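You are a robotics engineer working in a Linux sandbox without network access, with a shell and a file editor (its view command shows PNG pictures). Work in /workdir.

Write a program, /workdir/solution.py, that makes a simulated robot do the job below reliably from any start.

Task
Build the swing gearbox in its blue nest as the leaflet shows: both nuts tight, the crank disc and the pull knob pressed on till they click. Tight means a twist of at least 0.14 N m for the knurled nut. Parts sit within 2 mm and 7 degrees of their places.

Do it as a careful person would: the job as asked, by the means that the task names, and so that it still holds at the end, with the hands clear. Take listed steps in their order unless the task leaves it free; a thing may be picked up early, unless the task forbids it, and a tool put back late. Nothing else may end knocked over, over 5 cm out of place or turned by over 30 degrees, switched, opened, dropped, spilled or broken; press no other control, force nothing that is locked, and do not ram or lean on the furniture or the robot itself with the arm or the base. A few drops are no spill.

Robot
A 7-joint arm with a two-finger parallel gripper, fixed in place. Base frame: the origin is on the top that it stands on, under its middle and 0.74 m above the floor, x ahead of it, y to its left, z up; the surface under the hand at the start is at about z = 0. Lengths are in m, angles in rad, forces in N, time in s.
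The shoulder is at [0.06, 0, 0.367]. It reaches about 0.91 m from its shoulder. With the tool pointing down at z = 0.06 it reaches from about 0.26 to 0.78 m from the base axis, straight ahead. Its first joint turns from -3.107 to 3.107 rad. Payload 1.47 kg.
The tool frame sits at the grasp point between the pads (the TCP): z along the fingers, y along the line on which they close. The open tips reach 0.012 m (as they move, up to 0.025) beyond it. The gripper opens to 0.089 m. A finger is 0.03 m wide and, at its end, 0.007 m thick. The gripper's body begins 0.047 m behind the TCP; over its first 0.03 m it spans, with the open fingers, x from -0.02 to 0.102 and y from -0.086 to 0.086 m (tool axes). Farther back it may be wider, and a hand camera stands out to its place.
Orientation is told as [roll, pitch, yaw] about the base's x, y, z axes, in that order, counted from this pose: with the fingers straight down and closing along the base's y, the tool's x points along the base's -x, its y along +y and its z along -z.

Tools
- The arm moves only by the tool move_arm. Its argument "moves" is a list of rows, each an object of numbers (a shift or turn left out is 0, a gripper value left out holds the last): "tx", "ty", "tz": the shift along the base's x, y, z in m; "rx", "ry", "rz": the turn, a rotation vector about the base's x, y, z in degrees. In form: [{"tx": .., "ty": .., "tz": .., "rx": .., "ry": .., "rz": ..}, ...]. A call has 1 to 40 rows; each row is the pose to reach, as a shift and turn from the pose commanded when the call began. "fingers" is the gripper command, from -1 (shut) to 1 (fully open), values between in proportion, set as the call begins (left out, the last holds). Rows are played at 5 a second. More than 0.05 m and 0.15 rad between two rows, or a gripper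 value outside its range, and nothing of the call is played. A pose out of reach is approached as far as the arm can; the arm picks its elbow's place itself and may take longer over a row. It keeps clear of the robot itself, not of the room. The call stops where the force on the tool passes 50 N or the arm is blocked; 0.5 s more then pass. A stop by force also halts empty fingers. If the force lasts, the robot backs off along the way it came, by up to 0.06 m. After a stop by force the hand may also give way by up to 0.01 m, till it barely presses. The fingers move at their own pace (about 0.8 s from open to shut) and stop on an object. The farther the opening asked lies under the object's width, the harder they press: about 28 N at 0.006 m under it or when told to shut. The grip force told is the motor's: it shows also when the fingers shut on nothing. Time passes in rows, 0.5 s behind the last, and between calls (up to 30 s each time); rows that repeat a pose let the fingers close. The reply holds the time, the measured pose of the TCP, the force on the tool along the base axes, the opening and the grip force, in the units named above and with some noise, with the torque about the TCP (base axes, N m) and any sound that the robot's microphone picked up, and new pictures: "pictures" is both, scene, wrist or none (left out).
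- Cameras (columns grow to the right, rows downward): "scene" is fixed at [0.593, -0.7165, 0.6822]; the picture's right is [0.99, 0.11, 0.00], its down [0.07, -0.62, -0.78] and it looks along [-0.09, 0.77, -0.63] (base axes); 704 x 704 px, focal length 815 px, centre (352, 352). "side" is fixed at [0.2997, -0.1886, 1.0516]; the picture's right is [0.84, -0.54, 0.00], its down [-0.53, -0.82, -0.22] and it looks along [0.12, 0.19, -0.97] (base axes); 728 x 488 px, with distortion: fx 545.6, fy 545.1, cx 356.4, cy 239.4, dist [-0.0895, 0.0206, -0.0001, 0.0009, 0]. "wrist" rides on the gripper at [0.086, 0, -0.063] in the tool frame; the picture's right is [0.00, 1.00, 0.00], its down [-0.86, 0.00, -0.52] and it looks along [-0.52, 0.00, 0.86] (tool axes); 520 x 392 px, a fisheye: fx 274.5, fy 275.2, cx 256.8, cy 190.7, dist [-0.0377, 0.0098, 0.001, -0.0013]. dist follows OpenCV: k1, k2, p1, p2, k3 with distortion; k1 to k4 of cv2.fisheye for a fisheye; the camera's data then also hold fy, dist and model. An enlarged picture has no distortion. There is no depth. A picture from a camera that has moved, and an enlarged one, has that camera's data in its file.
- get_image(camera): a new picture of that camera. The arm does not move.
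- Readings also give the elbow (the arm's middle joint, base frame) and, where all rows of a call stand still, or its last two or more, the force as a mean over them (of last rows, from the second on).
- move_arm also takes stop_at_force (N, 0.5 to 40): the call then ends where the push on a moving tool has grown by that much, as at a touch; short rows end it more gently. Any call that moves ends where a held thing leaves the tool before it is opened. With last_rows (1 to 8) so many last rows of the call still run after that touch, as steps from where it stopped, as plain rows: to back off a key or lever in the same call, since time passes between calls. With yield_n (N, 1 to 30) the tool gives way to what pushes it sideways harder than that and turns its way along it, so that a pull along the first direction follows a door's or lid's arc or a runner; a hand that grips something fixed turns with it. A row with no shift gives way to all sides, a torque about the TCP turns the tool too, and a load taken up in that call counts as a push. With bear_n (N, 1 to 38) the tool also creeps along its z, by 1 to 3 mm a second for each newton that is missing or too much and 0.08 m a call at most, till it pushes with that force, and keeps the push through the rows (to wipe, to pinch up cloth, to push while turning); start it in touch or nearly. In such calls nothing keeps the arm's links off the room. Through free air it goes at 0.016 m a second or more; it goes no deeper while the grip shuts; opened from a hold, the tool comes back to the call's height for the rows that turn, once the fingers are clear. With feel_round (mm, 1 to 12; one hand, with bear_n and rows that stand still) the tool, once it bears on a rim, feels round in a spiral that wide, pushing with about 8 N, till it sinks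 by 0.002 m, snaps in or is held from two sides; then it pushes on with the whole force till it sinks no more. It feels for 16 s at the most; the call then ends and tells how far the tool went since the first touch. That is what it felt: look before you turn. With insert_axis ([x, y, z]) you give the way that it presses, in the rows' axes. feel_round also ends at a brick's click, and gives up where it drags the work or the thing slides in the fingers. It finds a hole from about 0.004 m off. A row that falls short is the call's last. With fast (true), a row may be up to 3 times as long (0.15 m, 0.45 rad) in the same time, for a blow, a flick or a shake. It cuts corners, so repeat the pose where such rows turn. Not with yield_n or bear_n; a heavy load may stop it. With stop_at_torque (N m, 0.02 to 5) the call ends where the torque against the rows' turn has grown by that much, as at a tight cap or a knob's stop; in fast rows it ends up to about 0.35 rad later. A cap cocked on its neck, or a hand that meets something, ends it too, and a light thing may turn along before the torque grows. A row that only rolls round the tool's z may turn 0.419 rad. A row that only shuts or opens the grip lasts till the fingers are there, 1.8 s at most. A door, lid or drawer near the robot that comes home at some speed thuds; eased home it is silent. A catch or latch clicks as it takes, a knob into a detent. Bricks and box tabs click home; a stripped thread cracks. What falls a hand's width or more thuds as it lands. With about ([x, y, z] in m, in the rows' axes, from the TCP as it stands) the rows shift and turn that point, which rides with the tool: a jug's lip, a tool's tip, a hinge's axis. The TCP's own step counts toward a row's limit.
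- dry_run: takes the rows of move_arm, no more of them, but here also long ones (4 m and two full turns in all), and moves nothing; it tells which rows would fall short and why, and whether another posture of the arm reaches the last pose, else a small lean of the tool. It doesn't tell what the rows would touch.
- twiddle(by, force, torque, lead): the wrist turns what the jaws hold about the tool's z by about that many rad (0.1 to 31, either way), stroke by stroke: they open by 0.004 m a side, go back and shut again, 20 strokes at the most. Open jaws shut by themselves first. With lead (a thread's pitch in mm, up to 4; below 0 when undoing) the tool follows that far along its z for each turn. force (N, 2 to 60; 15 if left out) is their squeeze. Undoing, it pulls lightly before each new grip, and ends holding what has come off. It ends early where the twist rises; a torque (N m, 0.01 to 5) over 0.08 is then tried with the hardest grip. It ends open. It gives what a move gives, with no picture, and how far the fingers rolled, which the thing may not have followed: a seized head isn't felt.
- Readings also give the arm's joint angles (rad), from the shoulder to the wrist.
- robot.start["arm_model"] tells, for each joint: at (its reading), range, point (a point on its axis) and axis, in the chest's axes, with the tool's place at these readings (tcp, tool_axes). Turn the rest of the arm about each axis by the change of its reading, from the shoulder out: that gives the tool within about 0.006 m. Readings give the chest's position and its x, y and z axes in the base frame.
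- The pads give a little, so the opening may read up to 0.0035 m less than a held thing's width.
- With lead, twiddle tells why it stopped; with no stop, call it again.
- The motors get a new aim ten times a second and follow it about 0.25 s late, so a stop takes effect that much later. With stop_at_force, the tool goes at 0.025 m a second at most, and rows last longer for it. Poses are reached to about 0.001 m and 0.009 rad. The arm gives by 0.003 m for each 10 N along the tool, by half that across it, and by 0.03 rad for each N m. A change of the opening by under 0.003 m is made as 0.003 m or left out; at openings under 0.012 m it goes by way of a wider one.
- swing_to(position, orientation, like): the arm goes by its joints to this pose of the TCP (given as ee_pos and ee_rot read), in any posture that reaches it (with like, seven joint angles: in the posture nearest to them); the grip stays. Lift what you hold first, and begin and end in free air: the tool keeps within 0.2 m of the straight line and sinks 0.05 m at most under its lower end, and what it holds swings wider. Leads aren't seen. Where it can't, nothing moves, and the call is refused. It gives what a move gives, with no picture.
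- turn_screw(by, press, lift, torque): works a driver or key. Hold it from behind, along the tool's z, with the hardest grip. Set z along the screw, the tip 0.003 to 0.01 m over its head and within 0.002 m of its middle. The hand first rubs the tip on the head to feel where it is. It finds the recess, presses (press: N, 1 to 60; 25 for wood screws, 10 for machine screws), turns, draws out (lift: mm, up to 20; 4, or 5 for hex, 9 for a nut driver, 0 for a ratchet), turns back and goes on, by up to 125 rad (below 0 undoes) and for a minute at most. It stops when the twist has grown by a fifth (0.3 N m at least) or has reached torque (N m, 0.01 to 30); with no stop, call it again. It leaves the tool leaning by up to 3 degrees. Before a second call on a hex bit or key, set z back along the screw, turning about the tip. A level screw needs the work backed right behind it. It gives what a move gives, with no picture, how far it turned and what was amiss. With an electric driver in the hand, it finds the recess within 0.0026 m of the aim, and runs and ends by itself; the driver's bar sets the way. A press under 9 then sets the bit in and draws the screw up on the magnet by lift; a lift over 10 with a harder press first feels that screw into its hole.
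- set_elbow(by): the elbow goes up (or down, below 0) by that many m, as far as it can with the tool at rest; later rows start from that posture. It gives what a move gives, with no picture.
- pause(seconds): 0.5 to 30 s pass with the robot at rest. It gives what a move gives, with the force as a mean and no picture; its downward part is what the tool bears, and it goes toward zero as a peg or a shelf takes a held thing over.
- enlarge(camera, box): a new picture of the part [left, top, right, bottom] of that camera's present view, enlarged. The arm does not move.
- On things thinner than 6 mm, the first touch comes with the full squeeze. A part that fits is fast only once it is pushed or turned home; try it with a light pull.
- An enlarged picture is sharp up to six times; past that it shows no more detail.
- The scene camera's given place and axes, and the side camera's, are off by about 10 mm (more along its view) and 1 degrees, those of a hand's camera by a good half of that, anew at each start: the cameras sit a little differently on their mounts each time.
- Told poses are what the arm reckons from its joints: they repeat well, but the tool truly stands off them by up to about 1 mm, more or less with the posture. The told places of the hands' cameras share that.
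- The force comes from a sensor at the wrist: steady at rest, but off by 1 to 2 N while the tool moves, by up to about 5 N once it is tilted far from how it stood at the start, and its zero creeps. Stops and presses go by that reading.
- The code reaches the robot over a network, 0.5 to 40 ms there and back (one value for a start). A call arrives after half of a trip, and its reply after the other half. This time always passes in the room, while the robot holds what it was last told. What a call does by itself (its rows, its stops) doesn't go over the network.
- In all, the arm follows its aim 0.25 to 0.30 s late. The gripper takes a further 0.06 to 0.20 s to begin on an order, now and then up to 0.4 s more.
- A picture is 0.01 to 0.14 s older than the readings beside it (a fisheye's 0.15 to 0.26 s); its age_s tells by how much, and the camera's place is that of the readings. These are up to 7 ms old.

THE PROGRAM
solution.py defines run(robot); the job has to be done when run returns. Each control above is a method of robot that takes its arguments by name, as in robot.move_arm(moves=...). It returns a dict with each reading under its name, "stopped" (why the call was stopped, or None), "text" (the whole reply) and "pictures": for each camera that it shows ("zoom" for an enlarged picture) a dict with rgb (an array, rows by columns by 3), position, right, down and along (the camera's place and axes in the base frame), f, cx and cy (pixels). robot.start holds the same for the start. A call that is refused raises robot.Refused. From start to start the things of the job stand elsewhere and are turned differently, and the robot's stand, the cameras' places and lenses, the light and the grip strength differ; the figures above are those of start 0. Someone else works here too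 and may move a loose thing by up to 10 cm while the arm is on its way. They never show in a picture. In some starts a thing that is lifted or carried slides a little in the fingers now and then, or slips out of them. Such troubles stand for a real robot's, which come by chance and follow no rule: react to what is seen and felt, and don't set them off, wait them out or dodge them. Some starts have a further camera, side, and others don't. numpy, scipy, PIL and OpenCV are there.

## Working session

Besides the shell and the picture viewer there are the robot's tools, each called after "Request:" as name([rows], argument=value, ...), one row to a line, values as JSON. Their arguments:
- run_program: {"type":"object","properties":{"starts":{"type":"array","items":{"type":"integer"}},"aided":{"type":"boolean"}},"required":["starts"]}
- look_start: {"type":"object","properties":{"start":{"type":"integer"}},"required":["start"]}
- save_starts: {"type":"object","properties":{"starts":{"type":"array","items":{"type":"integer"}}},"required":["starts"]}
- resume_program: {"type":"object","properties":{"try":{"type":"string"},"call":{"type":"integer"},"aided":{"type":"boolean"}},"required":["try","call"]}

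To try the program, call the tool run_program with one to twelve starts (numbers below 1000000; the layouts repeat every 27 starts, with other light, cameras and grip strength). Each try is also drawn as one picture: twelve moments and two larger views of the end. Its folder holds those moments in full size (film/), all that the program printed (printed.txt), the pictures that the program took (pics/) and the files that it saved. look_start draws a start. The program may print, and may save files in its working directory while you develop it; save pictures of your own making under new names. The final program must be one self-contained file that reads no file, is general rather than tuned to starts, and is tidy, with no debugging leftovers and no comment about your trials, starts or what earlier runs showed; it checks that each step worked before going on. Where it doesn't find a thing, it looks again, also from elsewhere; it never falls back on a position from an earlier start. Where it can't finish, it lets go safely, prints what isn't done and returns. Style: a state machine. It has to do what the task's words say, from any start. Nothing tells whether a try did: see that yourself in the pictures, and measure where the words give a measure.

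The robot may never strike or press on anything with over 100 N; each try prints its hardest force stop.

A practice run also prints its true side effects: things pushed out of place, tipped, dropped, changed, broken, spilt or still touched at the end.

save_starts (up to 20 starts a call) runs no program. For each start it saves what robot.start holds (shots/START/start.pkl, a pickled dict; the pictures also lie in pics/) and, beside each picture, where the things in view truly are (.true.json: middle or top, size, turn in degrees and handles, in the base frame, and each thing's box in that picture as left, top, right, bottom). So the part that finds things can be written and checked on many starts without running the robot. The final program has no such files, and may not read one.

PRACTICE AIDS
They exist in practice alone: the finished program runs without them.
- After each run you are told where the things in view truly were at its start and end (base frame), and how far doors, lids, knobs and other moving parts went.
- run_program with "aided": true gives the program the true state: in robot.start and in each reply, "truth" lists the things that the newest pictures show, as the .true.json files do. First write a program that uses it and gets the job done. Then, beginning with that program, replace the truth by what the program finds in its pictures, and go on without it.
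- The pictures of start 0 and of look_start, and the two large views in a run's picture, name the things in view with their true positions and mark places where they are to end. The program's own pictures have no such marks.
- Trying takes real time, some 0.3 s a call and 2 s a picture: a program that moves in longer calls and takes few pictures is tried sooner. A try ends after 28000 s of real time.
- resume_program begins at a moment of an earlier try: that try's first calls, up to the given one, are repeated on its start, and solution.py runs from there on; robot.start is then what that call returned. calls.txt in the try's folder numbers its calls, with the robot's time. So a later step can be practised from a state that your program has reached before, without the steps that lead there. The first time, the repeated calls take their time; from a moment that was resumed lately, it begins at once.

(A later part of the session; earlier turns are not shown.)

View /workdir/runs/053_start457/film.png

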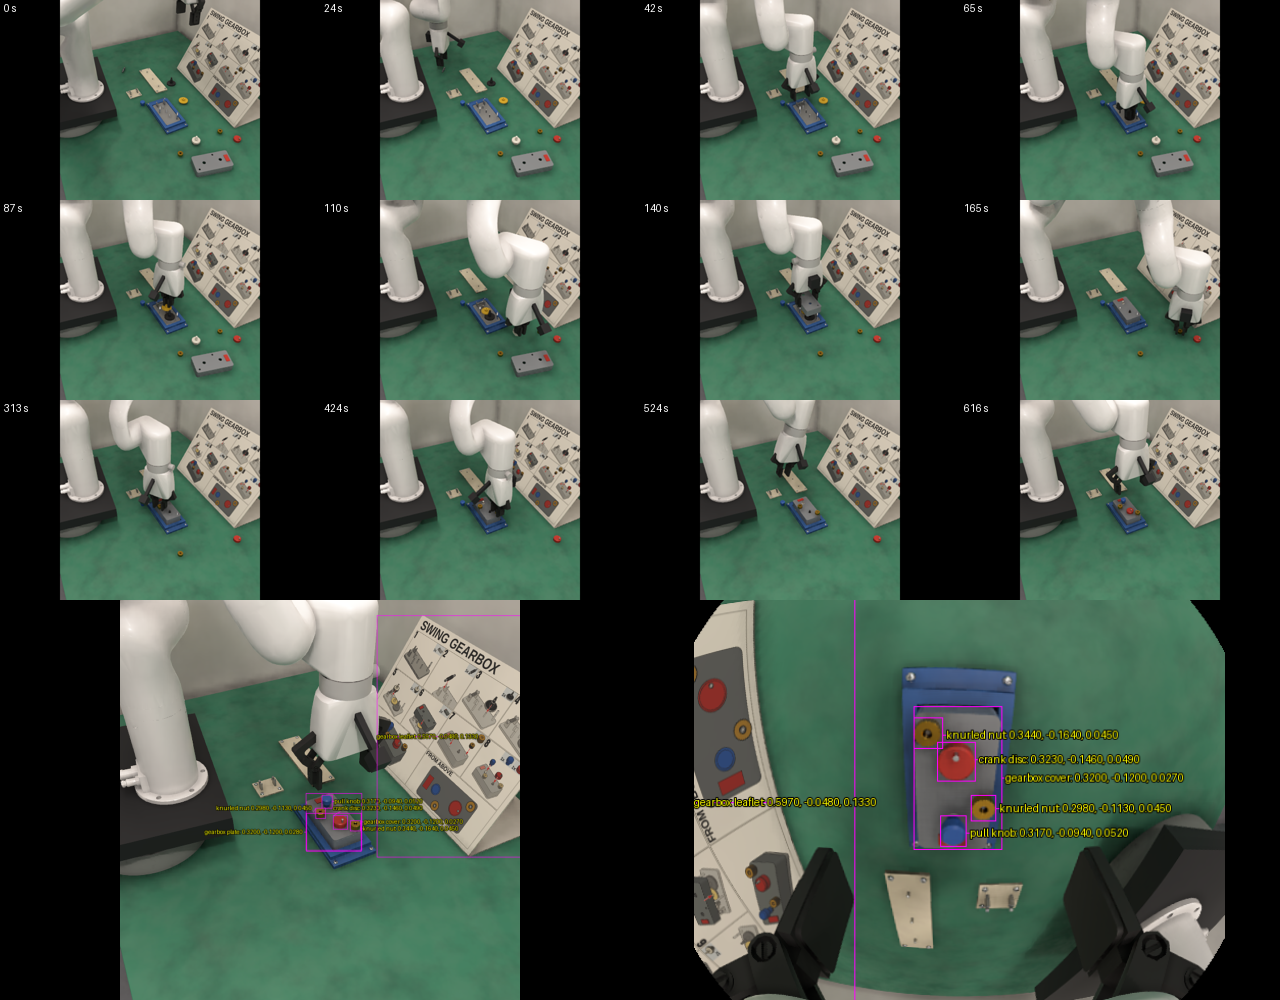

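```bash
cd /workdir && cat build.sh; wc -l src/*; ls dev | head -80
```

```text
#!/bin/sh
cd /workdir
if [ -n "$1" ]; then cat src/[a-z]_*.py dev/wrap.py dev/$1.py > solution.py
else cat src/[a-z]_*.py | grep -v '^ *debug(' > solution.py; fi
python -c "import ast;ast.parse(open('solution.py').read())" && wc -l solution.py
   215 src/a_geo.py
   227 src/b_models.py
   298 src/c_vis.py
   313 src/d_arm.py
    98 src/e_eyes.py
   245 src/f_bench.py
   150 src/g_plan.py
   487 src/h_job.py
  2033 total
ba0.py
base.py
cache.py
colstat.py
ctx.sh
delta007.npy
dims.py
e1.py
e2.py
e3.py
e4.py
fall.pkl
feas.py
good_024.py.txt
good_039.py.txt
good_048.py.txt
good_053.py.txt
layouts.py
lg.py
mc.pkl
off.py
pin.pkl
pr.sh
r1.py
r10.py
r11.py
r12.py
r2.py
r3.py
r4.py
r5.py
r6.py
r7.py
r8.py
r9.py
shots.py
src_024
sub.py
t_302.py
t_362.py
t_366.py
t_372.py
t_386.py
t_386b.py
t_414.py
t_414b.py
t_414c.py
t_414d.py
t_414e.py
t_439.py
t_439b.py
t_440.py
t_470.py
t_497.py
t_audit.py
t_blk.py
t_body.py
t_cal.py
t_cal2.py
t_cal3.py
t_cal4.py
t_check.py
t_chk2.py
t_cov.py
t_cream.py
t_d.py
t_d2.py
t_d3.py
t_dims.py
t_dims2.py
t_dims3.py
t_drift.py
t_f.py
t_f2.py
t_fall.py
t_first.py
t_first2.py
t_fz.py
t_fz2.py
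t_heap.py
```

```bash
cd /workdir && cat dev/wrap.py dev/r3.py; cat src/h_job.py
```

```text
import pickle, time, traceback
np.set_printoptions(precision=3, suppress=True, linewidth=250)
LOG = open('debug.txt', 'w')
def debug(*a):
    print(*a, file=LOG, flush=True)
class Spy:
    def __init__(s, robot):
        s.r = robot; s.start = robot.start; s.Refused = robot.Refused; s.log = [('start', {}, dict(robot.start))]; s.t0 = time.time(); s.truth = robot.start.get('truth', [])
    def __getattr__(s, name):
        f = getattr(s.r, name)
        def call(**kw):
            try: r = f(**kw)
            except s.Refused as e:
                debug('  REFUSED', name, e); s.log.append((name, kw, {'refused': str(e)})); raise
            s.log.append((name, kw, dict(r)))
            if 'truth' in r and r.get('pictures'): s.truth = r['truth']
            if 'ee_pos' in r:
                k = {a: (round(b, 3) if isinstance(b, float) else b) for a, b in kw.items() if a not in ('moves', 'position', 'orientation', 'like')}
                x = {a: r[a] for a in ('heard', 'mean force', 'fingers rolled', 'strokes') if a in r and name != 'pause'}
                q = ' dq %.2f' % np.abs(np.array(kw['like']) - r['joint angles']).max() if 'like' in kw else ''
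                if name != 'pause' or 'heard' in r: debug(f"  #{len(s.log)-1} {name[:5]}{len(kw.get('moves', [])) or ''} {k or ''} t{r['clock']} w{time.time()-s.t0:.0f} c{time.process_time():.0f} p{r['ee_pos']} r{np.round(r['ee_rot'], 2)} F{r['wrist_force']} o{r['opening']} g{r['gripper_force']} {x or ''}", (r['stopped'] or '')[:110], q)
            else: debug(f"  #{len(s.log)-1} {name}")
            return r
        return call
    def save(s): pickle.dump(s.log, open('log.pkl', 'wb'))
def run(robot):
    spy = Spy(robot)
    job = None
    try:
        job = Job(spy)
        job.run()
    except Exception:
        traceback.print_exc(); debug(traceback.format_exc())
    spy.save()
    if job and job.bench: pickle.dump((job.eyes.trim, job.bench.nest.pose, job.bench.plate, job.arm.furniture[1].pose), open('cal.pkl', 'wb'))
    print('calls', len(spy.log), 'clock', [r['clock'] for _, _, r in spy.log if 'clock' in r][-1], 'wall', round(time.time() - spy.t0), 'cpu', round(time.process_time()))


# ---------------------------------------------------------------- the job

class Job:
    """The state machine. Each state is a method that gives the next state, or raises Trouble."""

    PATIENCE = 20                               # so many troubles are borne in one step
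    # Points all round the nest, in its frame, from one end of the leaflet to the other.
    RING = [(0.27, 0.26), (0.3, 0.05), (0.3, -0.2), (0, -0.25), (-0.3, -0.2), (-0.3, 0.05), (-0.27, 0.26)]

    def __init__(self, robot):
        self.robot = robot
        self.arm = Arm(robot)
        self.eyes = Eyes(robot, self.arm)
        self.bench = self.planner = None
        self.steps = list(STEPS)                # what is still to be done
        self.troubles = 0
        self.overview = []                      # the first wide views of the bench
        self.leads, self.dismissed = [], []     # places to look at for the part, and those that were in vain
        self.emptied = []                       # places that parts have been taken from
        self.tried = []                         # grips that have failed in this step
        self.missed = []                        # places where the fingers have closed on nothing
        self.lookouts = []                      # points to take wide views of when the leads run out
        self.place, self.views = None, []       # where the part was last seen, and the views of it
        self.approaches = 0                     # how often the hand has been brought near it since
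        self.part = self.grip = self.way = self.goal = self.centred = None
        self.height = self.misturn = 0.0        # how high above its seat the part was last seen, and how far turned
        self.placed = False                     # whether the part has been left at its seat
        self.fastened = False                   # whether the twist on a nut has risen

    @property
    def step(self):
        return self.steps[0]

    @property
    def kind(self):
        return self.step.kind

    def run(self):
        state, endings = self.start, {self.give_up: self.lower, self.lower: self.finish, self.finish: None}
        while state:
            debug('STATE', state.__name__)
            try:
                state = state()
            except (Trouble, self.robot.Refused, ValueError) as trouble:
                print(f'{state.__name__}: {trouble}')
                debug('TROUBLE', trouble)
                self.troubles += 1
                state = endings.get(state, self.unless_hopeless(self.recover))
        if self.steps:
            print('Not done:', ', '.join(step.kind.name for step in self.steps))
        else:
            print('The gearbox is built.')

    def unless_hopeless(self, state):
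        return state if self.troubles < self.PATIENCE else self.give_up

    # -- getting to know the bench

    def start(self):
        arm = self.arm
        arm.line(shifted(arm.aimed, Z * max(0.0, arm.floor + 0.03 - arm.tool[2, 3])), opening=FULL_OPENING)
        self.place = find_nest(self.eyes.first.values())
        return self.search_nest if self.place is None else self.survey

    def search_nest(self):
        """Looks for the nest from high over the middle of the mat, each time from another side."""
        scene = self.eyes.first['scene']
        mat = scene.ground(np.argwhere(scene.mask('mat'))[::50, ::-1])
        self.eyes.go_and_see(np.median(mat, 0), 0.42, (10, 20), apply(SPINS[self.troubles * 10 % 36], X))
        self.place = find_nest([self.eyes.picture(camera) for camera in self.eyes.first])
        if self.place is None:
            raise Trouble('the nest was not seen')
        return self.survey

    def survey(self):
        """Measures the nest and its plate, the leaflet behind them, and how the hand's camera sits."""
        arm, eyes, nest = self.arm, self.eyes, self.place
        wide, close = [], []
        for side in sorted((nest[:3, 1], -nest[:3, 1]), key=lambda side: side @ arm.tool[:3, 0]):
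            eyes.go_and_see(nest[:3, 3], 0.39, (10, 20), side)
            wide.append(eyes.picture())
            nest = find_nest(wide[-1:])
            if nest is None:
                raise Trouble('the nest was not where it had seemed to be')
            close.append(eyes.close_up(nest[:3, 3], 0.115))
        eyes.trim_by_fingers([eyes.lens, *wide])
        eyes.retrim(eyes.trim, close)
        nudges = np.array([pose(apply(spin, 5 * MM * X)) for spin in SPINS[::9]])
        nest = fit_best(NEST, nest @ nudges, close, (3 * MM, 3 * MM, MM), (0, 0, 2 * DEG))[0].pose
        self.fence_off(wide, nest)

        eyes.go_and_see(apply(nest, PLATE_TOP * MM * Z), 0.18, (30,))
        close.append(eyes.close_up(apply(nest, PLATE_TOP * MM * Z), 0.1))
        eyes.trim_by_fingers([eyes.lens, *wide, close[-1]])
        eyes.retrim(eyes.trim, close)
        nest = eyes.trim_by_nest(close, [fit_best(NEST, nest @ nudges, [view], np.array([4, 4, 3]) * MM,
                                                  np.array([0.6, 0.6, 2]) * DEG)[0].pose for view in close])
        eyes.retrim(eyes.trim, wide)
        plate, support = fit_best(PLATE, nest @ SPINS[::18], close, np.array([0.7, 0.7, 0.2]) * MM, (0, 0, 0.6 * DEG),
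                                  [Body(NEST, nest)])
        if support < 0.42:
            raise Trouble('the plate was not seen in the nest')
        nest = min(nest @ SPINS[::18], key=lambda T: twist_between(T, plate.pose))
        debug('survey', round(support, 2), nest[:3, 3], yaw_of(nest) / DEG, apply(inverse(nest), plate.pose[:3, 3]) / MM, eyes.trim[:3, 3] / MM)
        self.fence_off(wide, nest)
        self.bench = Bench(nest, plate.pose, arm.furniture)
        self.planner, self.overview = Planner(arm, self.bench), wide
        for view in wide:
            self.bench.note(view)
        return self.begin_step

    def fence_off(self, views, nest):
        """Finds the leaflet, on either long side of the nest; from then on the hand may go low."""
        for spin in SPINS[::18]:
            leaflet = find_leaflet(views, nest @ spin)
            if leaflet is not None:
                self.arm.furniture = [Body(LEAFLET.shape, leaflet @ LEAFLET.pose), Body(LEAFLET_BACK, leaflet),
                                      Body(WALLS, nest @ spin)]
                self.arm.work, self.arm.floor = [Body(WORKSPACE, shifted(nest, 0.05 * Z))], Arm.CLUTTER
                return
        raise Trouble('the leaflet was not seen')

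    def keep_above(self, part):
        """From now on, free air over the gearbox begins above this part."""
        space = self.arm.work[0].pose
        self.arm.work = [Body(WORKSPACE, shifted(space, Z * max(0.0, part.points[:, 2].max() - space[2, 3])))]

    # -- finding a part

    def begin_step(self):
        if not self.steps:
            return self.finish
        debug('STEP', self.kind.name)
        self.troubles, self.tried, self.missed, self.placed, self.fastened = 0, [], [], False, False
        plate = self.bench.assembly()[0]
        leads = [lead for lead in self.bench.leads(self.kind, self.overview, 0.45)
                 if plate.distance(lead[:3, 3]) > 3 * MM and apart(lead, self.emptied)]
        return self.seek(leads[:1], (leads + [self.bench.plate])[0][:3, 3])

    def seek(self, leads, near):
        """Sets out the search: these leads, then wide views of a point, of the nest and of all round it."""
        nest = self.bench.nest.pose
        self.leads, self.dismissed = leads, []
        self.lookouts = [(near * [1, 1, 0], None), (nest[:3, 3], nest[:3, 1]), (nest[:3, 3], -nest[:3, 1]),
                         *[(apply(nest, (x, y, 0)), None) for x, y in self.RING]]
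        return self.find

    def look_round(self):
        """Takes the next wide view, for new leads; the more has gone wrong, the fainter they may be."""
        if not self.lookouts:
            self.troubles, self.missed = self.troubles + 3, []
            raise Trouble(f'the {self.kind.name} was not found')
        point, facing = self.lookouts.pop(0)
        if self.eyes.try_to_see(point, 0.33, (10, 20), facing):
            close, wide = self.eyes.close_up(point, 0.11), self.eyes.picture()
            self.bench.note(wide)
            for view in (close, wide):
                leads = self.bench.leads(self.kind, [view], 0.45 if self.troubles < 4 else 0.3)
                self.leads += [lead for lead in leads if apart(lead, self.dismissed + self.leads)][:2]
        return self.find

    def find(self):
        """Looks closely at the next lead; from three sides if the part may have fallen against something."""
        if not self.leads:
            return self.look_round
        kind, lead = self.kind, self.leads.pop(0)
        self.dismissed.append(lead)
        centre = apply(lead, kind.face * MM * Z)
        cramped = min(body.distance(centre) for body in self.bench.fixtures()) < kind.shape.radius
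        sides = SPINS[::12, :3, 0] if self.troubles > (0 if cramped else 2) else [None]
        self.views = [self.eyes.close_up(centre, 0.055 + 0.6 * kind.shape.radius)
                      for side in sides if self.eyes.try_to_see(centre, 0.19, (5, 12), side)]
        places = self.bench.leads(kind, self.views[:1], 0.3)[:3] if self.views else []
        places = [place for place in places if sum(gap_between(place, other) < 0.03 for other in self.missed) < 4]
        for self.place in sorted(places, key=lambda place: gap_between(place, lead)):
            self.part, self.approaches = self.bench.identify(kind, self.place, self.views, self.troubles > 0), 0
            if self.part is not None:
                self.bench.note(self.views[0], self.part)
                self.arm.floor = max(Arm.CLUTTER, self.part.points[:, 2].max() + 3 * MM)
                return self.approach
        return self.find

    # -- taking it

    def approach(self):
        """Brings the open hand near the part, and measures the part again from there."""
        arm, kind = self.arm, self.kind
        for self.grip, self.way in self.planner.pickings(self.step, self.part, self.tried)[:20]:
            arm.open_to(self.grip.width + Planner.SLACK)
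            if arm.travel(self.way.before, self.way.q):
                break
        else:
            raise Trouble(f'there is no way to take the {kind.name}')
        debug('grip', self.grip.width, round(self.grip.pitch / DEG), round(self.grip.cost, 2), round(self.way.cost, 2), self.way.q)
        views = [*self.views, self.eyes.close_up(self.part.middle, kind.shape.radius + 0.015)]
        part = self.bench.identify(kind, self.place, views, self.troubles > 0)
        if part is not None:
            self.part, self.views = part, views
        elif len(self.views) < 2:               # one poor view does not outweigh several good ones
            raise Trouble(f'the {kind.name} is no longer seen where it was')
        self.goal = min(self.part.pose @ kind.symmetry @ self.grip.tool, key=lambda T: twist_between(T, self.way.goal))
        moved = gap_between(self.goal, self.way.goal) > 3.5 * MM or twist_between(self.goal, self.way.goal) > 6 * DEG
        self.approaches += 1
        return self.approach if moved and self.approaches < 3 else self.grasp

    def grasp(self):
        """Goes down round the part, pinches it and lifts it."""
        arm, width = self.arm, self.grip.width
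        goal = shifted(self.goal, Z * max(0.0, 0.7 * MM - room([self.goal], width, [], 0.0)[0]))
        self.tried.append(self.grip)
        arm.line(shifted(goal, self.way.before[:3, 3] - self.way.goal[:3, 3]))
        arm.feel_to(goal, 1.5 * MM)
        if gap_between(arm.tool, goal) > 2.5 * MM:
            raise Trouble(f'the fingers did not get down round the {self.kind.name}')
        if not arm.pinch(width):
            self.missed.append(self.place)
            raise Trouble(f'the fingers did not close on the {self.kind.name}')
        held = inverse(arm.tool) @ self.part.pose
        arm.load = Body(self.kind.shape, shifted(held, -Y * apply(held, self.grip.middle)[1]))
        self.emptied.append(self.place)
        arm.rise()
        arm.clicked = False
        self.tried.pop()
        return self.carry

    def carry(self):
        """Brings the part over its seat, or goes on to put it down for a better grip."""
        self.check_hold()
        self.way = self.arm.take(self.seatings())
        return self.set_down if self.way is None else self.aim

    def check_hold(self):
        if self.arm.dropped():
            raise Trouble(f'the {self.kind.name} slipped out of the fingers')

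    def seatings(self, from_here=False):
        """The ways to seat the held part; if asked, only those for which the hand stays about as it is."""
        def suits(way):
            near = twist_between(way.goal, self.arm.tool) < 22 * DEG and abs(way.q[4] - self.arm.q[4]) < 1
            return (way.index == 0 or not self.kind.keyed) and (near or not from_here)

        return self.planner.seatings(self.step, inverse(self.arm.load.pose), self.grip.width, suits)

    def measure_load(self):
        """Measures how the part lies in the fingers, where it may have slid up or down; gives it where it now is."""
        arm = self.arm
        self.check_hold()
        expected = Body(arm.load.shape, arm.tool @ arm.load.pose)
        view = self.eyes.close_up(expected.middle, expected.shape.radius + 0.01)
        self.check_hold()
        expected = Body(arm.load.shape, arm.tool @ arm.load.pose)
        closing = arm.tool[:3, 1]
        level = unit(np.cross(closing, Z))
        axes = np.column_stack([level, closing, np.cross(level, closing)])
        stayed = (0.6, 0.3, 0.8), (0.15, 0.8, 1), 0
        slid = (0.4 if self.kind.shiny else 2, 0.3, 4), (0.15, 7, 1), 0.1
        trials = [(*fit_body(expected, [view], np.array(shift) * MM, np.array(turn) * DEG, axes=axes), handicap)
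                  for shift, turn, handicap in (stayed, slid)]
        held = by_pin(max(trials, key=lambda trial: trial[1] - trial[2])[0], view)
        debug('held', [(round(t[1], 2), np.round(apply(inverse(arm.tool), t[0].middle) / MM - arm.load.middle / MM, 1), np.round(arm.tool[:3, :3].T @ turn_between(expected.pose, t[0].pose) / DEG, 1)) for t in trials])
        arm.load = Body(held.shape, inverse(arm.tool) @ held.pose)
        return held

    def set_down(self):
        """Puts the part down on a free spot, to take it anew."""
        self.troubles += 1
        self.put_down()
        return self.unless_hopeless(self.seek([self.place], self.place[:3, 3]))

    def put_down(self):
        arm = self.arm
        self.measure_load()
        way = arm.take(self.planner.set_downs(self.kind, arm.load, self.grip.width))
        if way is None:
            raise Trouble(f'there is no free spot for the {self.kind.name}')
        self.check_hold()
        arm.feel_to(shifted(way.goal, 6 * MM * Z), 0.0)
        arm.feel_to(shifted(way.goal, -4 * MM * Z), 6 * MM, 2 * MM)
        self.place = flat(*apply(arm.tool, arm.load.middle)[:2])
        self.let_go(-arm.tool[:3, 2])

    def let_go(self, direction=Z):
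        self.arm.release()
        self.arm.rise(direction)

    # -- seating it

    def landing(self):
        """Where the part comes to rest before it is fastened."""
        return shifted(self.bench.plate @ self.step.seat, self.step.landing * MM * Z)

    def sight(self, blocker):
        centre = apply(self.bench.plate, 0.025 * Z)
        view = self.eyes.close_up(centre, 0.085)
        return view, *self.bench.sight(view, [blocker])

    def aim(self):
        """Measures the held part and its seat with the one camera, and lines them up."""
        arm = self.arm
        held = self.measure_load()
        ways = self.seatings(from_here=True)
        if not ways:
            raise Trouble(f'the {self.kind.name} lies askew in the fingers')
        self.way = min(ways, key=lambda way: way.cost + 0.05 * twist_between(way.goal, arm.tool) / DEG)
        on_plate = inverse(self.bench.plate) @ self.way.goal
        _, plate, nest = self.sight(held)
        self.goal, self.centred = plate @ on_plate, nest @ on_plate
        arm.line(arm.cleared([self.goal], Z, arm.opening, arm.load)[0])
        return self.insert

    def insert(self):
        """Lowers the part till it bears; if that is too early, it feels round for the way in."""
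        arm, step, goal = self.arm, self.step, self.goal
        self.check_hold()
        entry = shifted(goal, (step.entry - step.landing + 2.5) * MM * Z)
        if gap_between(arm.aimed, entry) > 6 * MM and arm.feel_to(entry, 0.0):
            self.check_hold()
            raise Trouble(f'the {self.kind.name} met something above its place')
        if step.centring and not arm.feel_to(shifted(goal, 5 * MM * Z), 0.0, 2 * MM, (3.5, 10)):
            goal = self.centred
            arm.line(shifted(goal, 5 * MM * Z), stop_at_force=10)
        arm.feel_to(shifted(goal, -4 * MM * Z), 5 * MM, 2 * MM, (3.5, 10))
        if not self.is_down(goal):
            arm.stay(3, bear_n=8, feel_round=3, insert_axis=[0, 0, -1])
            if not self.is_down(goal):
                raise Trouble(f'the {self.kind.name} did not go into its place')
        self.keep_above(Body(self.kind.shape, self.landing()))
        if step.fastening == 'screw':
            return self.tighten
        self.placed = True
        self.let_go()
        return self.check

    def is_down(self, goal):
        """Whether the held part is as low as it is with the tool at the goal; it may have slid in the fingers."""
        self.check_hold()
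        debug('height', round((self.arm.tool[2, 3] - goal[2, 3]) / MM, 1), np.round((self.arm.tool[:2, 3] - goal[:2, 3]) / MM, 1))
        return (self.arm.tool[2, 3] - goal[2, 3] < self.step.slack * MM
                or self.measure_load().pose[2, 3] - self.landing()[2, 3] < (self.step.slack - 0.5) * MM)

    def tighten(self):
        """Runs the nut down its stud till the twist has risen.

        The arm creeps as it rolls to and fro, so it often starts afresh; near its own body, after each stroke.
        """
        arm, square, rolled = self.arm, self.arm.tool, 0.0
        turn = Planner.STROKE if np.linalg.norm((square[:3, 3] - SHOULDER)[:2]) < 0.22 else 4 * Planner.STROKE
        travel = np.clip((square @ arm.load.pose)[2, 3] - self.landing()[2, 3], -self.step.landing * MM, 0.0)
        travel += self.step.landing * MM
        arm.load, self.placed = None, True
        while True:
            reply = arm.read(self.robot.twiddle(by=turn, force=15, torque=TORQUE, lead=THREAD_PITCH))
            self.fastened, rolled = 'torque' in str(reply['stopped']), rolled + turn
            arm.open_to(max(self.grip.width, arm.opening * (reply['gripper_force'] > 5)) + 8 * MM)
            arm.rise()
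            if reply['stopped'] or rolled > 20 * np.pi or not arm.travel(self.way.before, self.way.q):
                return self.check
            arm.feel_to(shifted(square, -Z * min(travel, rolled / (2 * np.pi) * THREAD_PITCH * MM)), 1.5 * MM)

    def regrip(self):
        """Takes hold of a part in its place: a nut that is not tight, or the disc if its pin points amiss."""
        arm, width = self.arm, self.grip.width
        self.troubles += 2
        arm.open_to(width + 8 * MM)
        self.way = arm.take(self.planner.seatings(self.step, self.grip.tool, width))
        if self.way is None or not self.sits():
            return self.check
        goal = shifted(self.way.goal, self.part.pose[:3, 3] - self.landing()[:3, 3])
        arm.feel_to(goal, 1.5 * MM)
        if gap_between(arm.tool, goal) > 2 * MM or not arm.pinch(width):
            self.let_go()
            return self.check
        arm.load = Body(self.kind.shape, inverse(goal) @ self.part.pose)
        return self.tighten if self.step.fastening == 'screw' else self.true_up

    def true_up(self):
        """Turns the held disc, gently, till its pin points as on the leaflet."""
        self.arm.line(turned(self.arm.aimed, -self.misturn * Z, self.part.middle), stop_at_torque=0.15)
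        self.let_go()
        return self.check

    def press(self):
        """Presses the cap on from above, ever harder till it clicks. The fingers straddle a crank pin."""
        arm, kind = self.arm, self.kind
        opening, spins = (11 * MM, SPINS[::18]) if kind.keyed else (0.0, SPINS)
        height = kind.shape.pieces[kind.shape.pieces[:, 4] > 5 * MM, 7].max()
        arm.open_to(opening)
        arm.rise()
        way = arm.take(self.planner.pressings(self.part, height, opening, spins))
        if way is None:
            raise Trouble(f'there is no way to press on the {kind.name}')
        arm.feel_to(shifted(way.goal, -4 * MM * Z), 6 * MM, 2 * MM)
        for force in (12, 24, 38, 38):
            if not arm.clicked:
                arm.stay(10, bear_n=force, insert_axis=[0, 0, -1])
        arm.line(shifted(way.before, 8 * MM * Z))       # the arm has given under the push
        arm.rise()
        arm.open_to(self.grip.width + 8 * MM)
        self.troubles = 0 if arm.clicked else self.troubles + 5
        return self.check

    def sits(self):
        """Whether the part is seen in its place."""
        step, kind, bench = self.step, self.kind, self.bench
        try:
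            view, plate, _ = self.sight(Body(kind.shape, bench.plate @ step.seat))
        except Trouble:
            return False
        seat = plate @ step.seat
        part, support = fit_body(Body(kind.shape, seat), [view], np.array([0.4, 0.4, 2]) * MM, [1.5 * DEG] * 3,
                                 bench.assembly(plate))
        self.part = by_pin(part, view)
        off = self.part.pose[:3, 3] - seat[:3, 3]
        tilt = angle_between(self.part.pose[:3, 2], seat[:3, 2])
        likeness = likeness_of(self.part, view, bench.resemblance(view, kind))
        debug('check', round(support, 2), round(likeness, 2), np.round(off / MM, 1), round(tilt / DEG, 1), self.fastened)
        self.height, self.misturn = off[2], yaw_of(inverse(seat) @ self.part.pose)
        debug('misturn', round(self.misturn / DEG, 1))
        return (support > max(0.35, 0.9 - likeness) and np.linalg.norm(off[:2]) < 2 * MM and tilt < 6.5 * DEG
                and self.height < (step.landing + min(step.slack - 0.4, 2.5)) * MM)

    def sits_seen_from(self, side):
        self.arm.open_to(0.06)
        return self.eyes.try_to_see(self.landing()[:3, 3], 0.12 + self.arm.floor, (30, 38), side) and self.sits()

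    def check(self):
        """Looks whether the part sits in its place; in doubt, also from other sides."""
        step, kind, bench = self.step, self.kind, self.bench
        if not (self.sits() or any(self.sits_seen_from(bench.plate[:3, :3] @ side) for side in (Y, X, -X))):
            self.placed = False
            raise Trouble(f'the {kind.name} does not sit in its place')
        self.arm.floor = Arm.CLUTTER
        self.keep_above(self.part)
        if step.fastening == 'press' and not self.arm.clicked:
            return self.unless_hopeless(self.press)
        if step.fastening == 'screw' and not (self.fastened and self.height < 1.5 * MM):
            return self.unless_hopeless(self.regrip)
        if kind is DISC_KIND and abs(self.misturn) > 3.5 * DEG + 0.5 * DEG * self.troubles:
            return self.unless_hopeless(self.regrip)
        bench.built.append(Body(kind.shape, step.seat))
        self.steps.pop(0)
        return self.begin_step

    # -- ending, well or badly

    def recover(self):
        """Gets the hand into free air, and goes on with what it holds or looks for the part again."""
        arm = self.arm
        if not arm.travelled:
            arm.unfold()
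        arm.travelled = False
        if self.bench is None:
            return self.search_nest
        if arm.holds():
            arm.rise()
            return self.carry if self.troubles % 3 else self.set_down
        near = apply(arm.tool, fingertip(arm.opening) * Z)
        if arm.load is not None and np.linalg.norm((arm.tool @ arm.load.pose - self.landing())[:2, 3]) < 0.01:
            self.placed = True
        arm.floor = Arm.HEAP
        self.let_go()
        return self.check if self.placed else self.seek([], near)

    def give_up(self):
        """Puts whatever is held down on a free spot."""
        if self.arm.holds():
            self.arm.rise()
            self.put_down()
        return self.finish

    def lower(self):
        """Lowers whatever is held just where it is, till it bears on something."""
        if self.arm.holds():
            self.arm.feel_to(shifted(self.arm.aimed, -Z * self.arm.aimed[2, 3]), np.inf)
        return self.finish

    def finish(self):
        """Takes the hand away."""
        self.let_go()
        self.arm.line(shifted(self.arm.aimed, 0.06 * Z))
        self.arm.open_to(FULL_OPENING)


def run(robot):
    Job(robot).run()
```

```bash
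cd /workdir && cat src/d_arm.py
```

```text
# ---------------------------------------------------------------- the arm

class Chain:
    """The arm's kinematics, for many postures at once."""

    FLIP = 2.65                                 # the fifth joint with the wrist flipped, for near work

    def __init__(self, start):
        model, chest = start['arm_model'], np.array(start['chest position'])
        self.zero = np.array(model['at'])
        self.points = np.array(model['point']) + chest
        self.axes = unit(np.array(model['axis']))
        self.tool = frame(*model['tool_axes'], model['tcp'] + chest)
        self.low, self.high = np.array(model['range']).T
        self.low[3] = 0.33                      # the elbow stays on this side of straight
        self.twists = np.zeros((7, 4, 4))
        for twist, point, axis in zip(self.twists, self.points, self.axes):
            twist[:3, :3] = np.cross(np.eye(3), axis)
            twist[:3, 3] = np.cross(point, axis)

    def forward(self, q):
        """The tool's poses, and a point and the direction of each joint's axis."""
        T = np.tile(np.eye(4), (len(q), 1, 1))
        points, axes = [], []
        for i, twist in enumerate(self.twists):
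            points.append(T[:, :3, :3] @ self.points[i] + T[:, :3, 3])
            axes.append(T[:, :3, :3] @ self.axes[i])
            a = (q[:, i] - self.zero[i])[:, None, None]
            T = T @ (np.eye(4) + np.sin(a) * twist + (1 - np.cos(a)) * twist @ twist)
        return T @ self.tool, np.stack(points, 1), np.stack(axes, 1)

    def postures(self, tools):
        """The ways to reach tool poses, with the wrist plain or flipped: the pose's index, joints, strain."""
        tools = np.asarray(tools)
        bearing = np.arctan2(tools[:, 1, 3], tools[:, 0, 3] - SHOULDER[0])
        upright = Rotation.from_rotvec(np.cross(-tools[:, :3, 2], Z)).apply(tools[:, :3, 0])
        roll = bearing - np.arctan2(upright[:, 1], upright[:, 0])
        seeds = []
        for flip, bend in [(0, 0.8), (self.FLIP, -0.5), (-self.FLIP, -0.5)]:
            seeds.append(np.tile([0, 0.3, 0, 2.1, flip, bend, 0], (len(tools), 1)))
            seeds[-1][:, 0], seeds[-1][:, 6] = bearing, wrap(roll - flip)
        index = np.tile(np.arange(len(tools)), 3)
        q, strain = self.solve(tools[index], np.vstack(seeds))
        found = np.isfinite(strain)
        return index[found], q[found], strain[found]

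    def solve(self, tools, seeds, passing=False):
        """Joint angles for tool poses, near the seeds, and their strain (infinite if out of reach).

        Unless it is only passing through, the arm keeps its elbow up and its wrist easy.
        """
        tools = np.asarray(tools)
        q = seeds + np.zeros((len(tools), 7))
        margin = np.array([0.2, 0.2, 0.2, 0.2, 0.2, 0.2, 0.25])
        weight = np.array([0, 0, 0.4, 0, 0.2, 0, 0]) * (not passing)
        flipped = np.abs(q[:, 4]) > np.pi / 2
        easy = np.outer(flipped * np.sign(q[:, 4]) * self.FLIP, np.arange(7) == 4)
        for _ in range(30):
            T, points, axes = self.forward(q)
            miss = np.hstack([400 * (tools[:, :3, 3] - T[:, :3, 3]),
                              50 * np.cross(T[:, :3, :3], tools[:, :3, :3], axis=1).sum(2)])
            J = np.concatenate([400 * np.cross(axes, T[:, None, :3, 3] - points), 100 * axes], 2)
            excess = q - np.clip(q, self.low + margin, self.high - margin)
            stiffness = weight + 0.05 + 150 * (excess != 0)
            step = np.linalg.solve(J @ J.transpose(0, 2, 1) + stiffness[:, None] * np.eye(7),
                                   J @ miss[..., None] - (weight * (q - easy) + 150 * excess)[..., None])[..., 0]
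            q = q + step * np.minimum(1, 0.25 / (np.abs(step).max(1, keepdims=True) + 1e-9))
            if np.abs(step).max() < 2e-3:
                break
        strain = (3 * weight * (q - easy) ** 2 + 150 * excess ** 2).sum(1) + 0.3 * flipped
        strain += 3 * np.maximum(0.9 - q[:, 3], 0) ** 2 + 10 * np.maximum(q[:, 3] - 2.8, 0) ** 2
        strain += 15 * np.maximum(-1.1 - q[:, 1], 0) ** 2
        reached = (np.linalg.norm(miss, axis=1) < 0.5) & ((np.abs(q[:, 2]) < 0.9) | passing)
        reached &= np.all((q > self.low + 0.08) & (q < self.high - 0.08), 1)
        return q, np.where(reached, strain, np.inf)

    def link_balls(self, q):
        """Centres and radii of balls that cover the forearm and the wrist."""
        points = self.forward(q)[1]
        forearm = [points[:, 3] + s * (points[:, 4] - points[:, 3]) for s in np.linspace(0, 0.8, 5)]
        return np.stack(forearm + [points[:, 4], points[:, 6]], 1), np.array([0.06] * 5 + [0.07, 0.055])


def effort(start, end):
    """How much of a way it is from one posture to another; a flip of the wrist counts extra."""
    return 0.45 * np.abs(end - start).max(-1) + 3 * (np.abs(end[..., 4] - start[..., 4]) > 1.5)


class Trouble(Exception):
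    """A step that did not work; the state machine decides what follows."""


class Arm:
    """Moves the hand, clear of what is known to stand about."""

    CLUTTER = 0.040                             # no loose part on the bench stands higher,
    HEAP = 0.085                                # nor one that has fallen on the gearbox,
    UNKNOWN = 0.285                             # nor the leaflet
    MARGIN = 0.015
    STRIDE = np.array([1.5, 1.2, 0.8, 1.5, 0.55, 1.2, 5.0])     # how far each joint turns in one swing
    LOW_ARCHES = [(0.015, [0.5]), (0.04, [0.5]), (0.03, [0.3, 0.7]), (0.09, [0.5]), (0.05, [0, 0.5, 1])]
    HIGH_ARCHES = [(0.12, [0.1, 0.5, 0.9]), (0.2, [0, 0.5, 1]), (0.12, np.arange(7) / 6), (0.3, np.arange(7) / 6)]

    def __init__(self, robot):
        self.robot = robot
        self.chain = Chain(robot.start)
        self.floor = self.UNKNOWN               # the height that the hand stays over in free air
        self.furniture = []                     # bodies that the whole arm keeps clear of
        self.work = []                          # bodies that the hand only passes over
        self.load = None                        # the held body, in the tool's frame
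        self.pinched = None                     # the width of what the fingers squeeze
        self.clicked = False                    # whether a click has been heard since this was last cleared
        self.travelled = False                  # and whether the arm has got anywhere
        self.read(robot.start)

    def read(self, reply, aimed=None):
        """Takes in a reply. The pose aimed at, which the next rows count from, holds if the tool is about there."""
        self.tool = pose(reply['ee_pos'], Rotation.from_euler('xyz', reply['ee_rot']).as_rotvec()) @ DOWN
        there = aimed is not None and gap_between(aimed, self.tool) < 1.8 * MM and twist_between(aimed, self.tool) < DEG
        self.aimed = aimed if there else self.tool
        self.q = np.array(reply['joint angles'])
        self.opening = reply['opening']
        self.clicked |= any(sound in str(reply.get('heard')) for sound in ('snap', 'click'))
        self.still = False
        return reply

    def rest(self):
        """Lets the arm come to rest, as a picture is older than the readings beside it."""
        if not self.still:
            self.read(self.robot.pause(seconds=0.5), self.aimed)
            self.still = True

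    def play(self, tools, **options):
        """Plays rows through these poses."""
        rows = [dict(zip(('tx', 'ty', 'tz', 'rx', 'ry', 'rz'),
                         np.r_[T[:3, 3] - self.aimed[:3, 3], turn_between(self.aimed, T) / DEG].tolist()))
                for T in tools]
        if 'opening' in options:
            options['fingers'] = float(np.clip(2 * options.pop('opening') / FULL_OPENING - 1, -1, 1))
        return self.read(self.robot.move_arm(moves=rows, **options), None if 'bear_n' in options else tools[-1])

    def line(self, goal, step=0.03, **options):
        """Goes straight to a pose. Tells why it was stopped, if it was."""
        start = self.aimed
        turn, shift = turn_between(start, goal), goal[:3, 3] - start[:3, 3]
        count = int(np.clip(np.ceil(max(np.linalg.norm(shift) / step, np.linalg.norm(turn) / 0.14)), 1, 40))
        stopped = self.play([shifted(turned(start, s * turn), s * shift) for s in np.arange(1, count + 1) / count],
                            **options)['stopped']
        if stopped and 'on the row' in stopped:
            share = (self.tool[:3, 3] - start[:3, 3]) @ shift / max(shift @ shift, 1e-9)
            self.aimed = shifted(turned(start, np.clip(share, 0, 1) * turn), share * shift)
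        return stopped

    def stay(self, rows, **options):
        return self.play([self.aimed] * rows, **options)

    def open_to(self, opening):
        self.pinched = None
        if abs(opening - self.opening) > 2 * MM:
            self.stay(1, opening=opening)

    def pinch(self, width):
        """Squeezes something of this width. Tells whether it is there."""
        self.pinched = width
        self.stay(1, opening=width - 8 * MM)
        return -4 * MM < self.opening - width < 2 * MM

    def release(self):
        self.load = None
        if self.pinched:
            self.open_to(max(self.opening, self.pinched) + 8 * MM)

    def feel_to(self, goal, near, step=0.005, forces=(3.5, 3.5)):
        """Goes straight for a pose till it meets something; after a stop farther off than near it tries again."""
        for force in forces:
            stopped = self.line(goal, step, stop_at_force=force)
            if not stopped or gap_between(self.tool, goal) < near or self.dropped():
                break
        return stopped

    def dropped(self):
        return self.load is not None and self.opening < max(self.pinched - 5 * MM, MM)

    def holds(self):
        return self.load is not None and not self.dropped()

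    def rise(self, direction=Z):
        """Draws the hand back into free air; from under an overhang, along the fingers.

        A held thing that resists is let go.
        """
        def least_gap(back):
            goal = self.cleared([self.aimed], back, self.opening, self.load)[0]
            return min(room(np.linspace(self.aimed, goal, 8), self.opening, self.furniture + ROBOT).min(), 8 * MM)

        if least_gap(-self.aimed[:3, 2]) > least_gap(direction) + MM:
            direction = -self.aimed[:3, 2]
        for _ in range(3):
            goal = self.cleared([self.aimed], direction, self.opening, self.load)[0]
            if gap_between(self.aimed, goal) < 1.5 * MM:
                break
            stopped = self.line(goal, 0.012, **({} if self.load is None else {'stop_at_force': 12}))
            if stopped and self.load is not None and not self.dropped():
                self.release()
                raise Trouble('the part would not come up')

    def unfold(self):
        """Takes the hand straight up a little, and towards the middle of its reach, for a fresh posture."""
        at = self.aimed[:3, 3]
        out = np.clip(0.4 - np.linalg.norm((at - SHOULDER)[:2]), -0.1, 0.1) * (at[2] > self.UNKNOWN)
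        self.line(shifted(self.aimed, out * outward(at) + np.clip(0.45 - at[2], 0, 0.08) * Z), stop_at_force=20)

    def cleared(self, tools, backs, opening, load):
        """These poses, each drawn back along its direction till the hand and its load are in free air."""
        tools = np.array(tools)
        for _ in range(40):
            lack = 5 * MM - room(tools, opening, self.work, self.floor, load)
            if lack.max() < 0.5 * MM:
                break
            tools[:, :3, 3] += backs * np.maximum(lack, 0)[:, None]
        return tools

    def arm_room(self, q):
        centres, radii = self.chain.link_balls(q)
        gaps = centres[..., 2] - self.floor
        for body in self.furniture + self.work + ROBOT[::2]:
            gaps = np.minimum(gaps, body.distance(centres))
        return (gaps - radii).min(1)

    def free_room(self, q, opening):
        """The gap in free air at each posture; over the bench a small one counts as enough."""
        tools = self.chain.forward(q)[0]
        low = room(tools, opening, self.work, self.floor, self.load) + self.MARGIN - 3 * MM
        beside = room(tools, opening, self.furniture + ROBOT, load=self.load)
        return np.minimum.reduce([low, beside, self.arm_room(q)])

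    def passable(self, stops):
        """Whether the swings through these postures are direct and clear; only near its ends may the way be tight."""
        legs = np.linspace(stops[:-1], stops[1:], 48, axis=1)
        tips = [self.chain.forward(leg)[0][:, :3, 3] for leg in legs]
        if any(np.linalg.norm(p - np.linspace(p[0], p[-1], len(p)), axis=1).max() > 0.16
               or p[:, 2].min() < min(p[0, 2], p[-1, 2]) - 0.035 for p in tips):
            return False
        tips, gaps = np.vstack(tips), self.free_room(np.vstack(legs), self.opening)
        needed = np.min([gaps[i] - 2 * MM + 0.15 * np.linalg.norm(tips - tips[i], axis=1) for i in (0, -1)], 0)
        return np.all(gaps >= np.minimum(needed, self.MARGIN))

    def aside(self, q):
        """A posture near this one in which the hand has more room."""
        tool = self.chain.forward(q[None])[0][0]
        near, strain = self.chain.solve([shifted(tool, apply(spin, (0.08, 0, 0.03))) for spin in SPINS[::3]], q)
        near = np.vstack([q, near[np.isfinite(strain)]])
        return near[np.argmax(self.free_room(near, self.opening) + self.free_room((near + q) / 2, self.opening))]

    def arches(self, start, end, rise, shares):
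        """Postures at these shares of the way between two others, with the hand raised, and perhaps moved in or out."""
        share = np.array(shares)[:, None]
        seeds = start + share * (end - start)
        tools = self.chain.forward(seeds)[0]
        ends = self.chain.forward(np.array([start, end]))[0][:, 2, 3]
        tools[:, 2, 3] = ends[0] + share[:, 0] * (ends[1] - ends[0]) + rise
        for out, passing in itertools.product((0, 0.06, -0.06, -0.15), (False, True)):
            vias, strain = self.chain.solve([shifted(T, out * outward(T[:3, 3])) for T in tools], seeds, passing)
            if np.isfinite(strain).all():
                yield vias

    def routes(self, start, end):
        """Ever wider ways from one posture to another, as the postures to swing through."""
        yield np.array([start, end])
        for arches, sidestep in itertools.product((self.LOW_ARCHES, self.HIGH_ARCHES), (False, True)):
            first, last = ([start, self.aside(start)], [self.aside(end), end]) if sidestep else ([start], [end])
            for arch in arches:
                for vias in self.arches(first[-1], last[0], *arch):
                    yield np.array([*first, *vias, *last])

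    def travel(self, goal, q):
        """Goes through free air to a pose, in the posture q. Tells whether there was a way."""
        self.rise()
        near = np.abs(q - self.q).max() < 0.35 and gap_between(self.tool, goal) < 0.02
        stops = np.array([self.q, q]) if near else next(filter(self.passable, self.routes(self.q, q)), None)
        if stops is None:
            return False
        stops = np.vstack([np.linspace(a, b, 2 + int(np.max(np.abs(b - a) / self.STRIDE)))[1:]
                           for a, b in zip(stops, stops[1:])])
        for tool, like in zip([*self.chain.forward(stops)[0][:-1], goal], stops):
            orientation = Rotation.from_matrix((tool @ DOWN)[:3, :3]).as_euler('xyz')
            try:
                reply = self.robot.swing_to(position=tool[:3, 3].tolist(), orientation=orientation.tolist(),
                                            like=like.tolist())
            except self.robot.Refused:
                return False
            if self.read(reply, tool)['stopped']:
                raise Trouble('stopped on the way: ' + reply['stopped'])
        arrived = gap_between(self.tool, goal) < 5 * MM
        self.travelled |= arrived
        return arrived

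    def take(self, ways):
        """Travels to the start of the best of these ways that it can get to; gives that way, or None."""
        for way in sorted(ways, key=lambda way: way.cost + 0.3 * effort(self.q, way.q))[:20]:
            if self.travel(way.before, way.q):
                return way
        return None

    def reach_best(self, tools, costs):
        """Travels to the cheapest of these poses that is free and in reach. Tells whether there was a way."""
        tools = np.asarray(tools)
        index, q, strain = self.chain.postures(tools)
        costs = np.asarray(costs)[index] + strain + effort(self.q, q)
        costs[self.free_room(q, self.opening) < 0.8 * self.MARGIN] = np.inf
        return any(np.isfinite(costs[i]) and self.travel(tools[index[i]], q[i]) for i in np.argsort(costs)[:8])
```

```bash
cd /workdir && ./build.sh r3
```

```text
2071 solution.py
```

Request:
run_program(starts=[457], aided=true)

```text
start 457: the program ran to its end; ended at 669 s after 300 calls; force stops 0; side effects: none; picture: runs/054_start457/film.png
truly, at the start (base frame, m): crank gear middle [0.413, 0.054, 0.017], turned -83.0 degrees; idler gear middle [0.412, -0.072, 0.01], turned 118.0 degrees; worm gear middle [0.363, -0.277, 0.018], turned 10.0 degrees; steel worm middle [0.245, 0.224, 0.004], turned 149.0 degrees; gearbox cover middle [0.367, -0.373, 0.014], turned 172.0 degrees; knurled nut middle [0.294, -0.304, 0.006], turned -154.0 degrees; knurled nut middle [0.462, -0.266, 0.006], turned 170.0 degrees; crank disc middle [0.501, -0.314, 0.009], turned -79.0 degrees; pull knob middle [0.254, -0.035, 0.01], turned -126.0 degrees; gearbox leaflet middle [0.597, -0.048, 0.133], turned -85.0 degrees; gearbox plate middle [0.32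, -0.119, 0.028], turned -84.0 degrees
truly, at the end (base frame, m): crank gear middle [0.323, -0.145, 0.031], turned -116.0 degrees; idler gear middle [0.32, -0.12, 0.024], turned 88.0 degrees; worm gear middle [0.318, -0.094, 0.032], turned 55.0 degrees; steel worm middle [0.316, -0.075, 0.028], turned 96.0 degrees; gearbox cover middle [0.32, -0.12, 0.027], turned -84.0 degrees; knurled nut middle [0.344, -0.164, 0.045], turned 166.0 degrees; knurled nut middle [0.298, -0.113, 0.045], turned 168.0 degrees; crank disc middle [0.323, -0.145, 0.049], turned -85.0 degrees; pull knob middle [0.318, -0.094, 0.052], turned -107.0 degrees; gearbox plate middle [0.32, -0.12, 0.028], turned -84.0 degrees; gearbox leaflet middle [0.597, -0.048, 0.133], turned -85.0 degrees
The gearbox is built.
calls 301 clock 668.6 wall 1089 cpu 32
```

```bash
cd /workdir && awk '{d=$2-p; p=$2; printf "%s:%s%.1f ", $1, substr($4,1,2), d} END {print ""}' runs/053_start457/calls.txt | fold -w 220; ls runs/053_start457/pics | wc -l; cat dev/r12.py | head -30
```

```text
1:mo1.1 2:sw2.1 3:pa1.0 4:ge0.0 5:en0.1 6:sw3.5 7:pa1.1 8:ge0.0 9:en0.0 10:sw2.9 11:pa1.1 12:en0.0 13:sw4.8 14:pa1.1 15:en0.0 16:mo2.1 17:sw1.2 18:pa1.0 19:en0.1 20:mo0.9 21:mo2.5 22:mo1.7 23:mo2.4 24:sw2.2 25:pa1.0 26:e
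n0.0 27:en0.1 28:mo0.9 29:mo1.6 30:mo2.3 31:mo1.0 32:mo1.2 33:pa1.1 34:en0.0 35:sw1.7 36:pa1.1 37:en0.0 38:mo2.0 39:sw1.1 40:pa1.1 41:en0.0 42:mo1.1 43:mo2.2 44:mo1.2 45:mo2.4 46:sw1.2 47:sw1.2 48:pa1.0 49:en0.0 50:en0.2
 51:mo0.9 52:mo1.6 53:mo2.9 54:mo1.2 55:mo1.2 56:pa1.1 57:en0.0 58:sw1.7 59:pa1.0 60:en0.0 61:sw2.7 62:pa1.0 63:en0.1 64:mo1.0 65:mo2.0 66:mo1.2 67:mo2.4 68:sw1.0 69:sw1.0 70:pa1.0 71:en0.1 72:en0.1 73:mo1.0 74:mo1.5 75:
mo1.3 76:mo2.5 77:mo1.0 78:mo1.2 79:pa1.1 80:en0.0 81:sw1.7 82:pa1.1 83:en0.0 84:sw4.9 85:pa1.0 86:en0.1 87:mo1.1 88:mo1.8 89:mo1.2 90:mo2.4 91:sw1.5 92:pa1.0 93:en0.1 94:en0.1 95:mo1.0 96:mo1.6 97:mo1.5 98:mo2.6 99:mo1.
2 100:mo1.0 101:pa1.0 102:en0.1 103:sw2.0 104:pa1.1 105:en0.0 106:mo2.2 107:sw1.8 108:pa1.1 109:en0.0 110:mo1.1 111:mo2.0 112:mo1.7 113:mo2.5 114:sw2.3 115:pa1.1 116:en0.0 117:en0.2 118:mo1.0 119:mo1.6 120:mo1.8 121:mo0.
8 122:mo1.1 123:mo1.6 124:mo1.2 125:mo1.2 126:pa1.0 127:en0.1 128:sw2.0 129:pa1.1 130:en0.0 131:mo1.8 132:sw1.1 133:pa1.0 134:en0.1 135:mo1.0 136:mo2.4 137:mo1.2 138:mo2.4 139:sw1.7 140:pa1.1 141:en0.0 142:en0.1 143:mo1.
1 144:mo2.1 145:tw29.8 146:mo1.0 147:sw4.0 148:mo1.3 149:tw30.3 150:mo1.0 151:sw4.0 152:mo1.2 153:tw30.5 154:mo1.0 155:sw3.9 156:mo1.4 157:tw30.6 158:mo1.0 159:sw2.4 160:sw2.3 161:mo1.4 162:tw15.3 163:mo1.0 164:pa1.0 165
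:en0.1 166:sw2.3 167:pa1.0 168:en0.0 169:sw1.8 170:pa1.0 171:en0.0 172:mo1.1 173:mo2.4 174:mo1.2 175:mo2.4 176:sw1.3 177:pa1.1 178:en0.0 179:en0.1 180:mo1.2 181:mo1.2 182:mo1.5 183:tw29.7 184:mo1.0 185:sw2.0 186:sw2.4 18
7:mo1.4 188:tw30.4 189:mo1.0 190:sw2.0 191:sw2.4 192:mo1.4 193:tw30.0 194:mo1.0 195:sw2.0 196:sw2.4 197:mo1.6 198:tw30.0 199:mo1.0 200:sw2.1 201:sw2.4 202:mo1.6 203:tw14.2 204:mo1.0 205:pa1.0 206:en0.1 207:sw1.9 208:pa1.
0 209:en0.1 210:mo4.6 211:sw2.2 212:pa1.0 213:en0.1 214:mo1.1 215:mo2.2 216:mo1.8 217:mo2.4 218:sw1.1 219:sw1.1 220:pa1.0 221:en0.1 222:en0.1 223:mo1.1 224:mo1.0 225:mo1.4 226:mo1.2 227:pa1.1 228:en0.0 229:mo3.9 230:mo1.
2 231:mo1.0 232:pa1.1 233:en0.0 234:mo1.5 235:sw1.1 236:sw1.1 237:mo1.5 238:mo2.6 239:mo0.8 240:mo1.2 241:pa1.1 242:en0.0 243:sw2.3 244:pa1.0 245:en0.1 246:mo2.0 247:sw2.1 248:pa1.0 249:en0.1 250:mo2.2 251:mo2.4 252:mo1.
9 253:mo2.5 254:sw1.9 255:pa1.1 256:en0.0 257:en0.5 258:mo1.1 259:mo1.4 260:mo2.0 261:mo1.0 262:mo1.2 263:pa1.0 264:en0.1 265:mo1.9 266:sw2.0 267:mo2.7 268:mo2.6 269:mo2.6 270:mo1.9 271:mo1.0 272:mo1.2 273:pa1.1 274:en0.
0 275:mo1.7 276:mo1.4 
112
FIRST, LAST = 5, 7
def run(robot):
    global fit_best
    arm = Arm(robot)
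    arm.line(shifted(arm.aimed, Z * (0.32 - arm.aimed[2, 3])), opening=FULL_OPENING)
    r = arm.stay(3, pictures='both')
    spy = Spy(robot)
    spy.start = {**robot.start, **r}; spy.log = [('start', {}, dict(spy.start))]
    real = fit_best
    def fit_best(shape, guesses, *how):
        if shape is not PLATE: return real(shape, guesses, *how)
        yaw = [t['yaw'] for t in spy.truth if 'plate' in t['name']][0] * DEG
        return Body(PLATE, min(guesses, key=lambda T: abs(wrap(yaw_of(T) - yaw)))), 1.0
    class Late(Job):
        def survey(s):
            Job.survey(s); s.bench.built += [Body(t.kind.shape, t.seat) for t in STEPS[:FIRST]]; s.steps = STEPS[FIRST:LAST]
            return s.begin_step
    job = None
    try:
        job = Late(spy); job.run()
    except Exception:
        traceback.print_exc(); debug(traceback.format_exc())
    spy.save()
    if job and job.bench: pickle.dump((job.eyes.trim, job.bench.nest.pose, job.bench.plate, job.arm.furniture[1].pose), open('cal.pkl', 'wb'))
```

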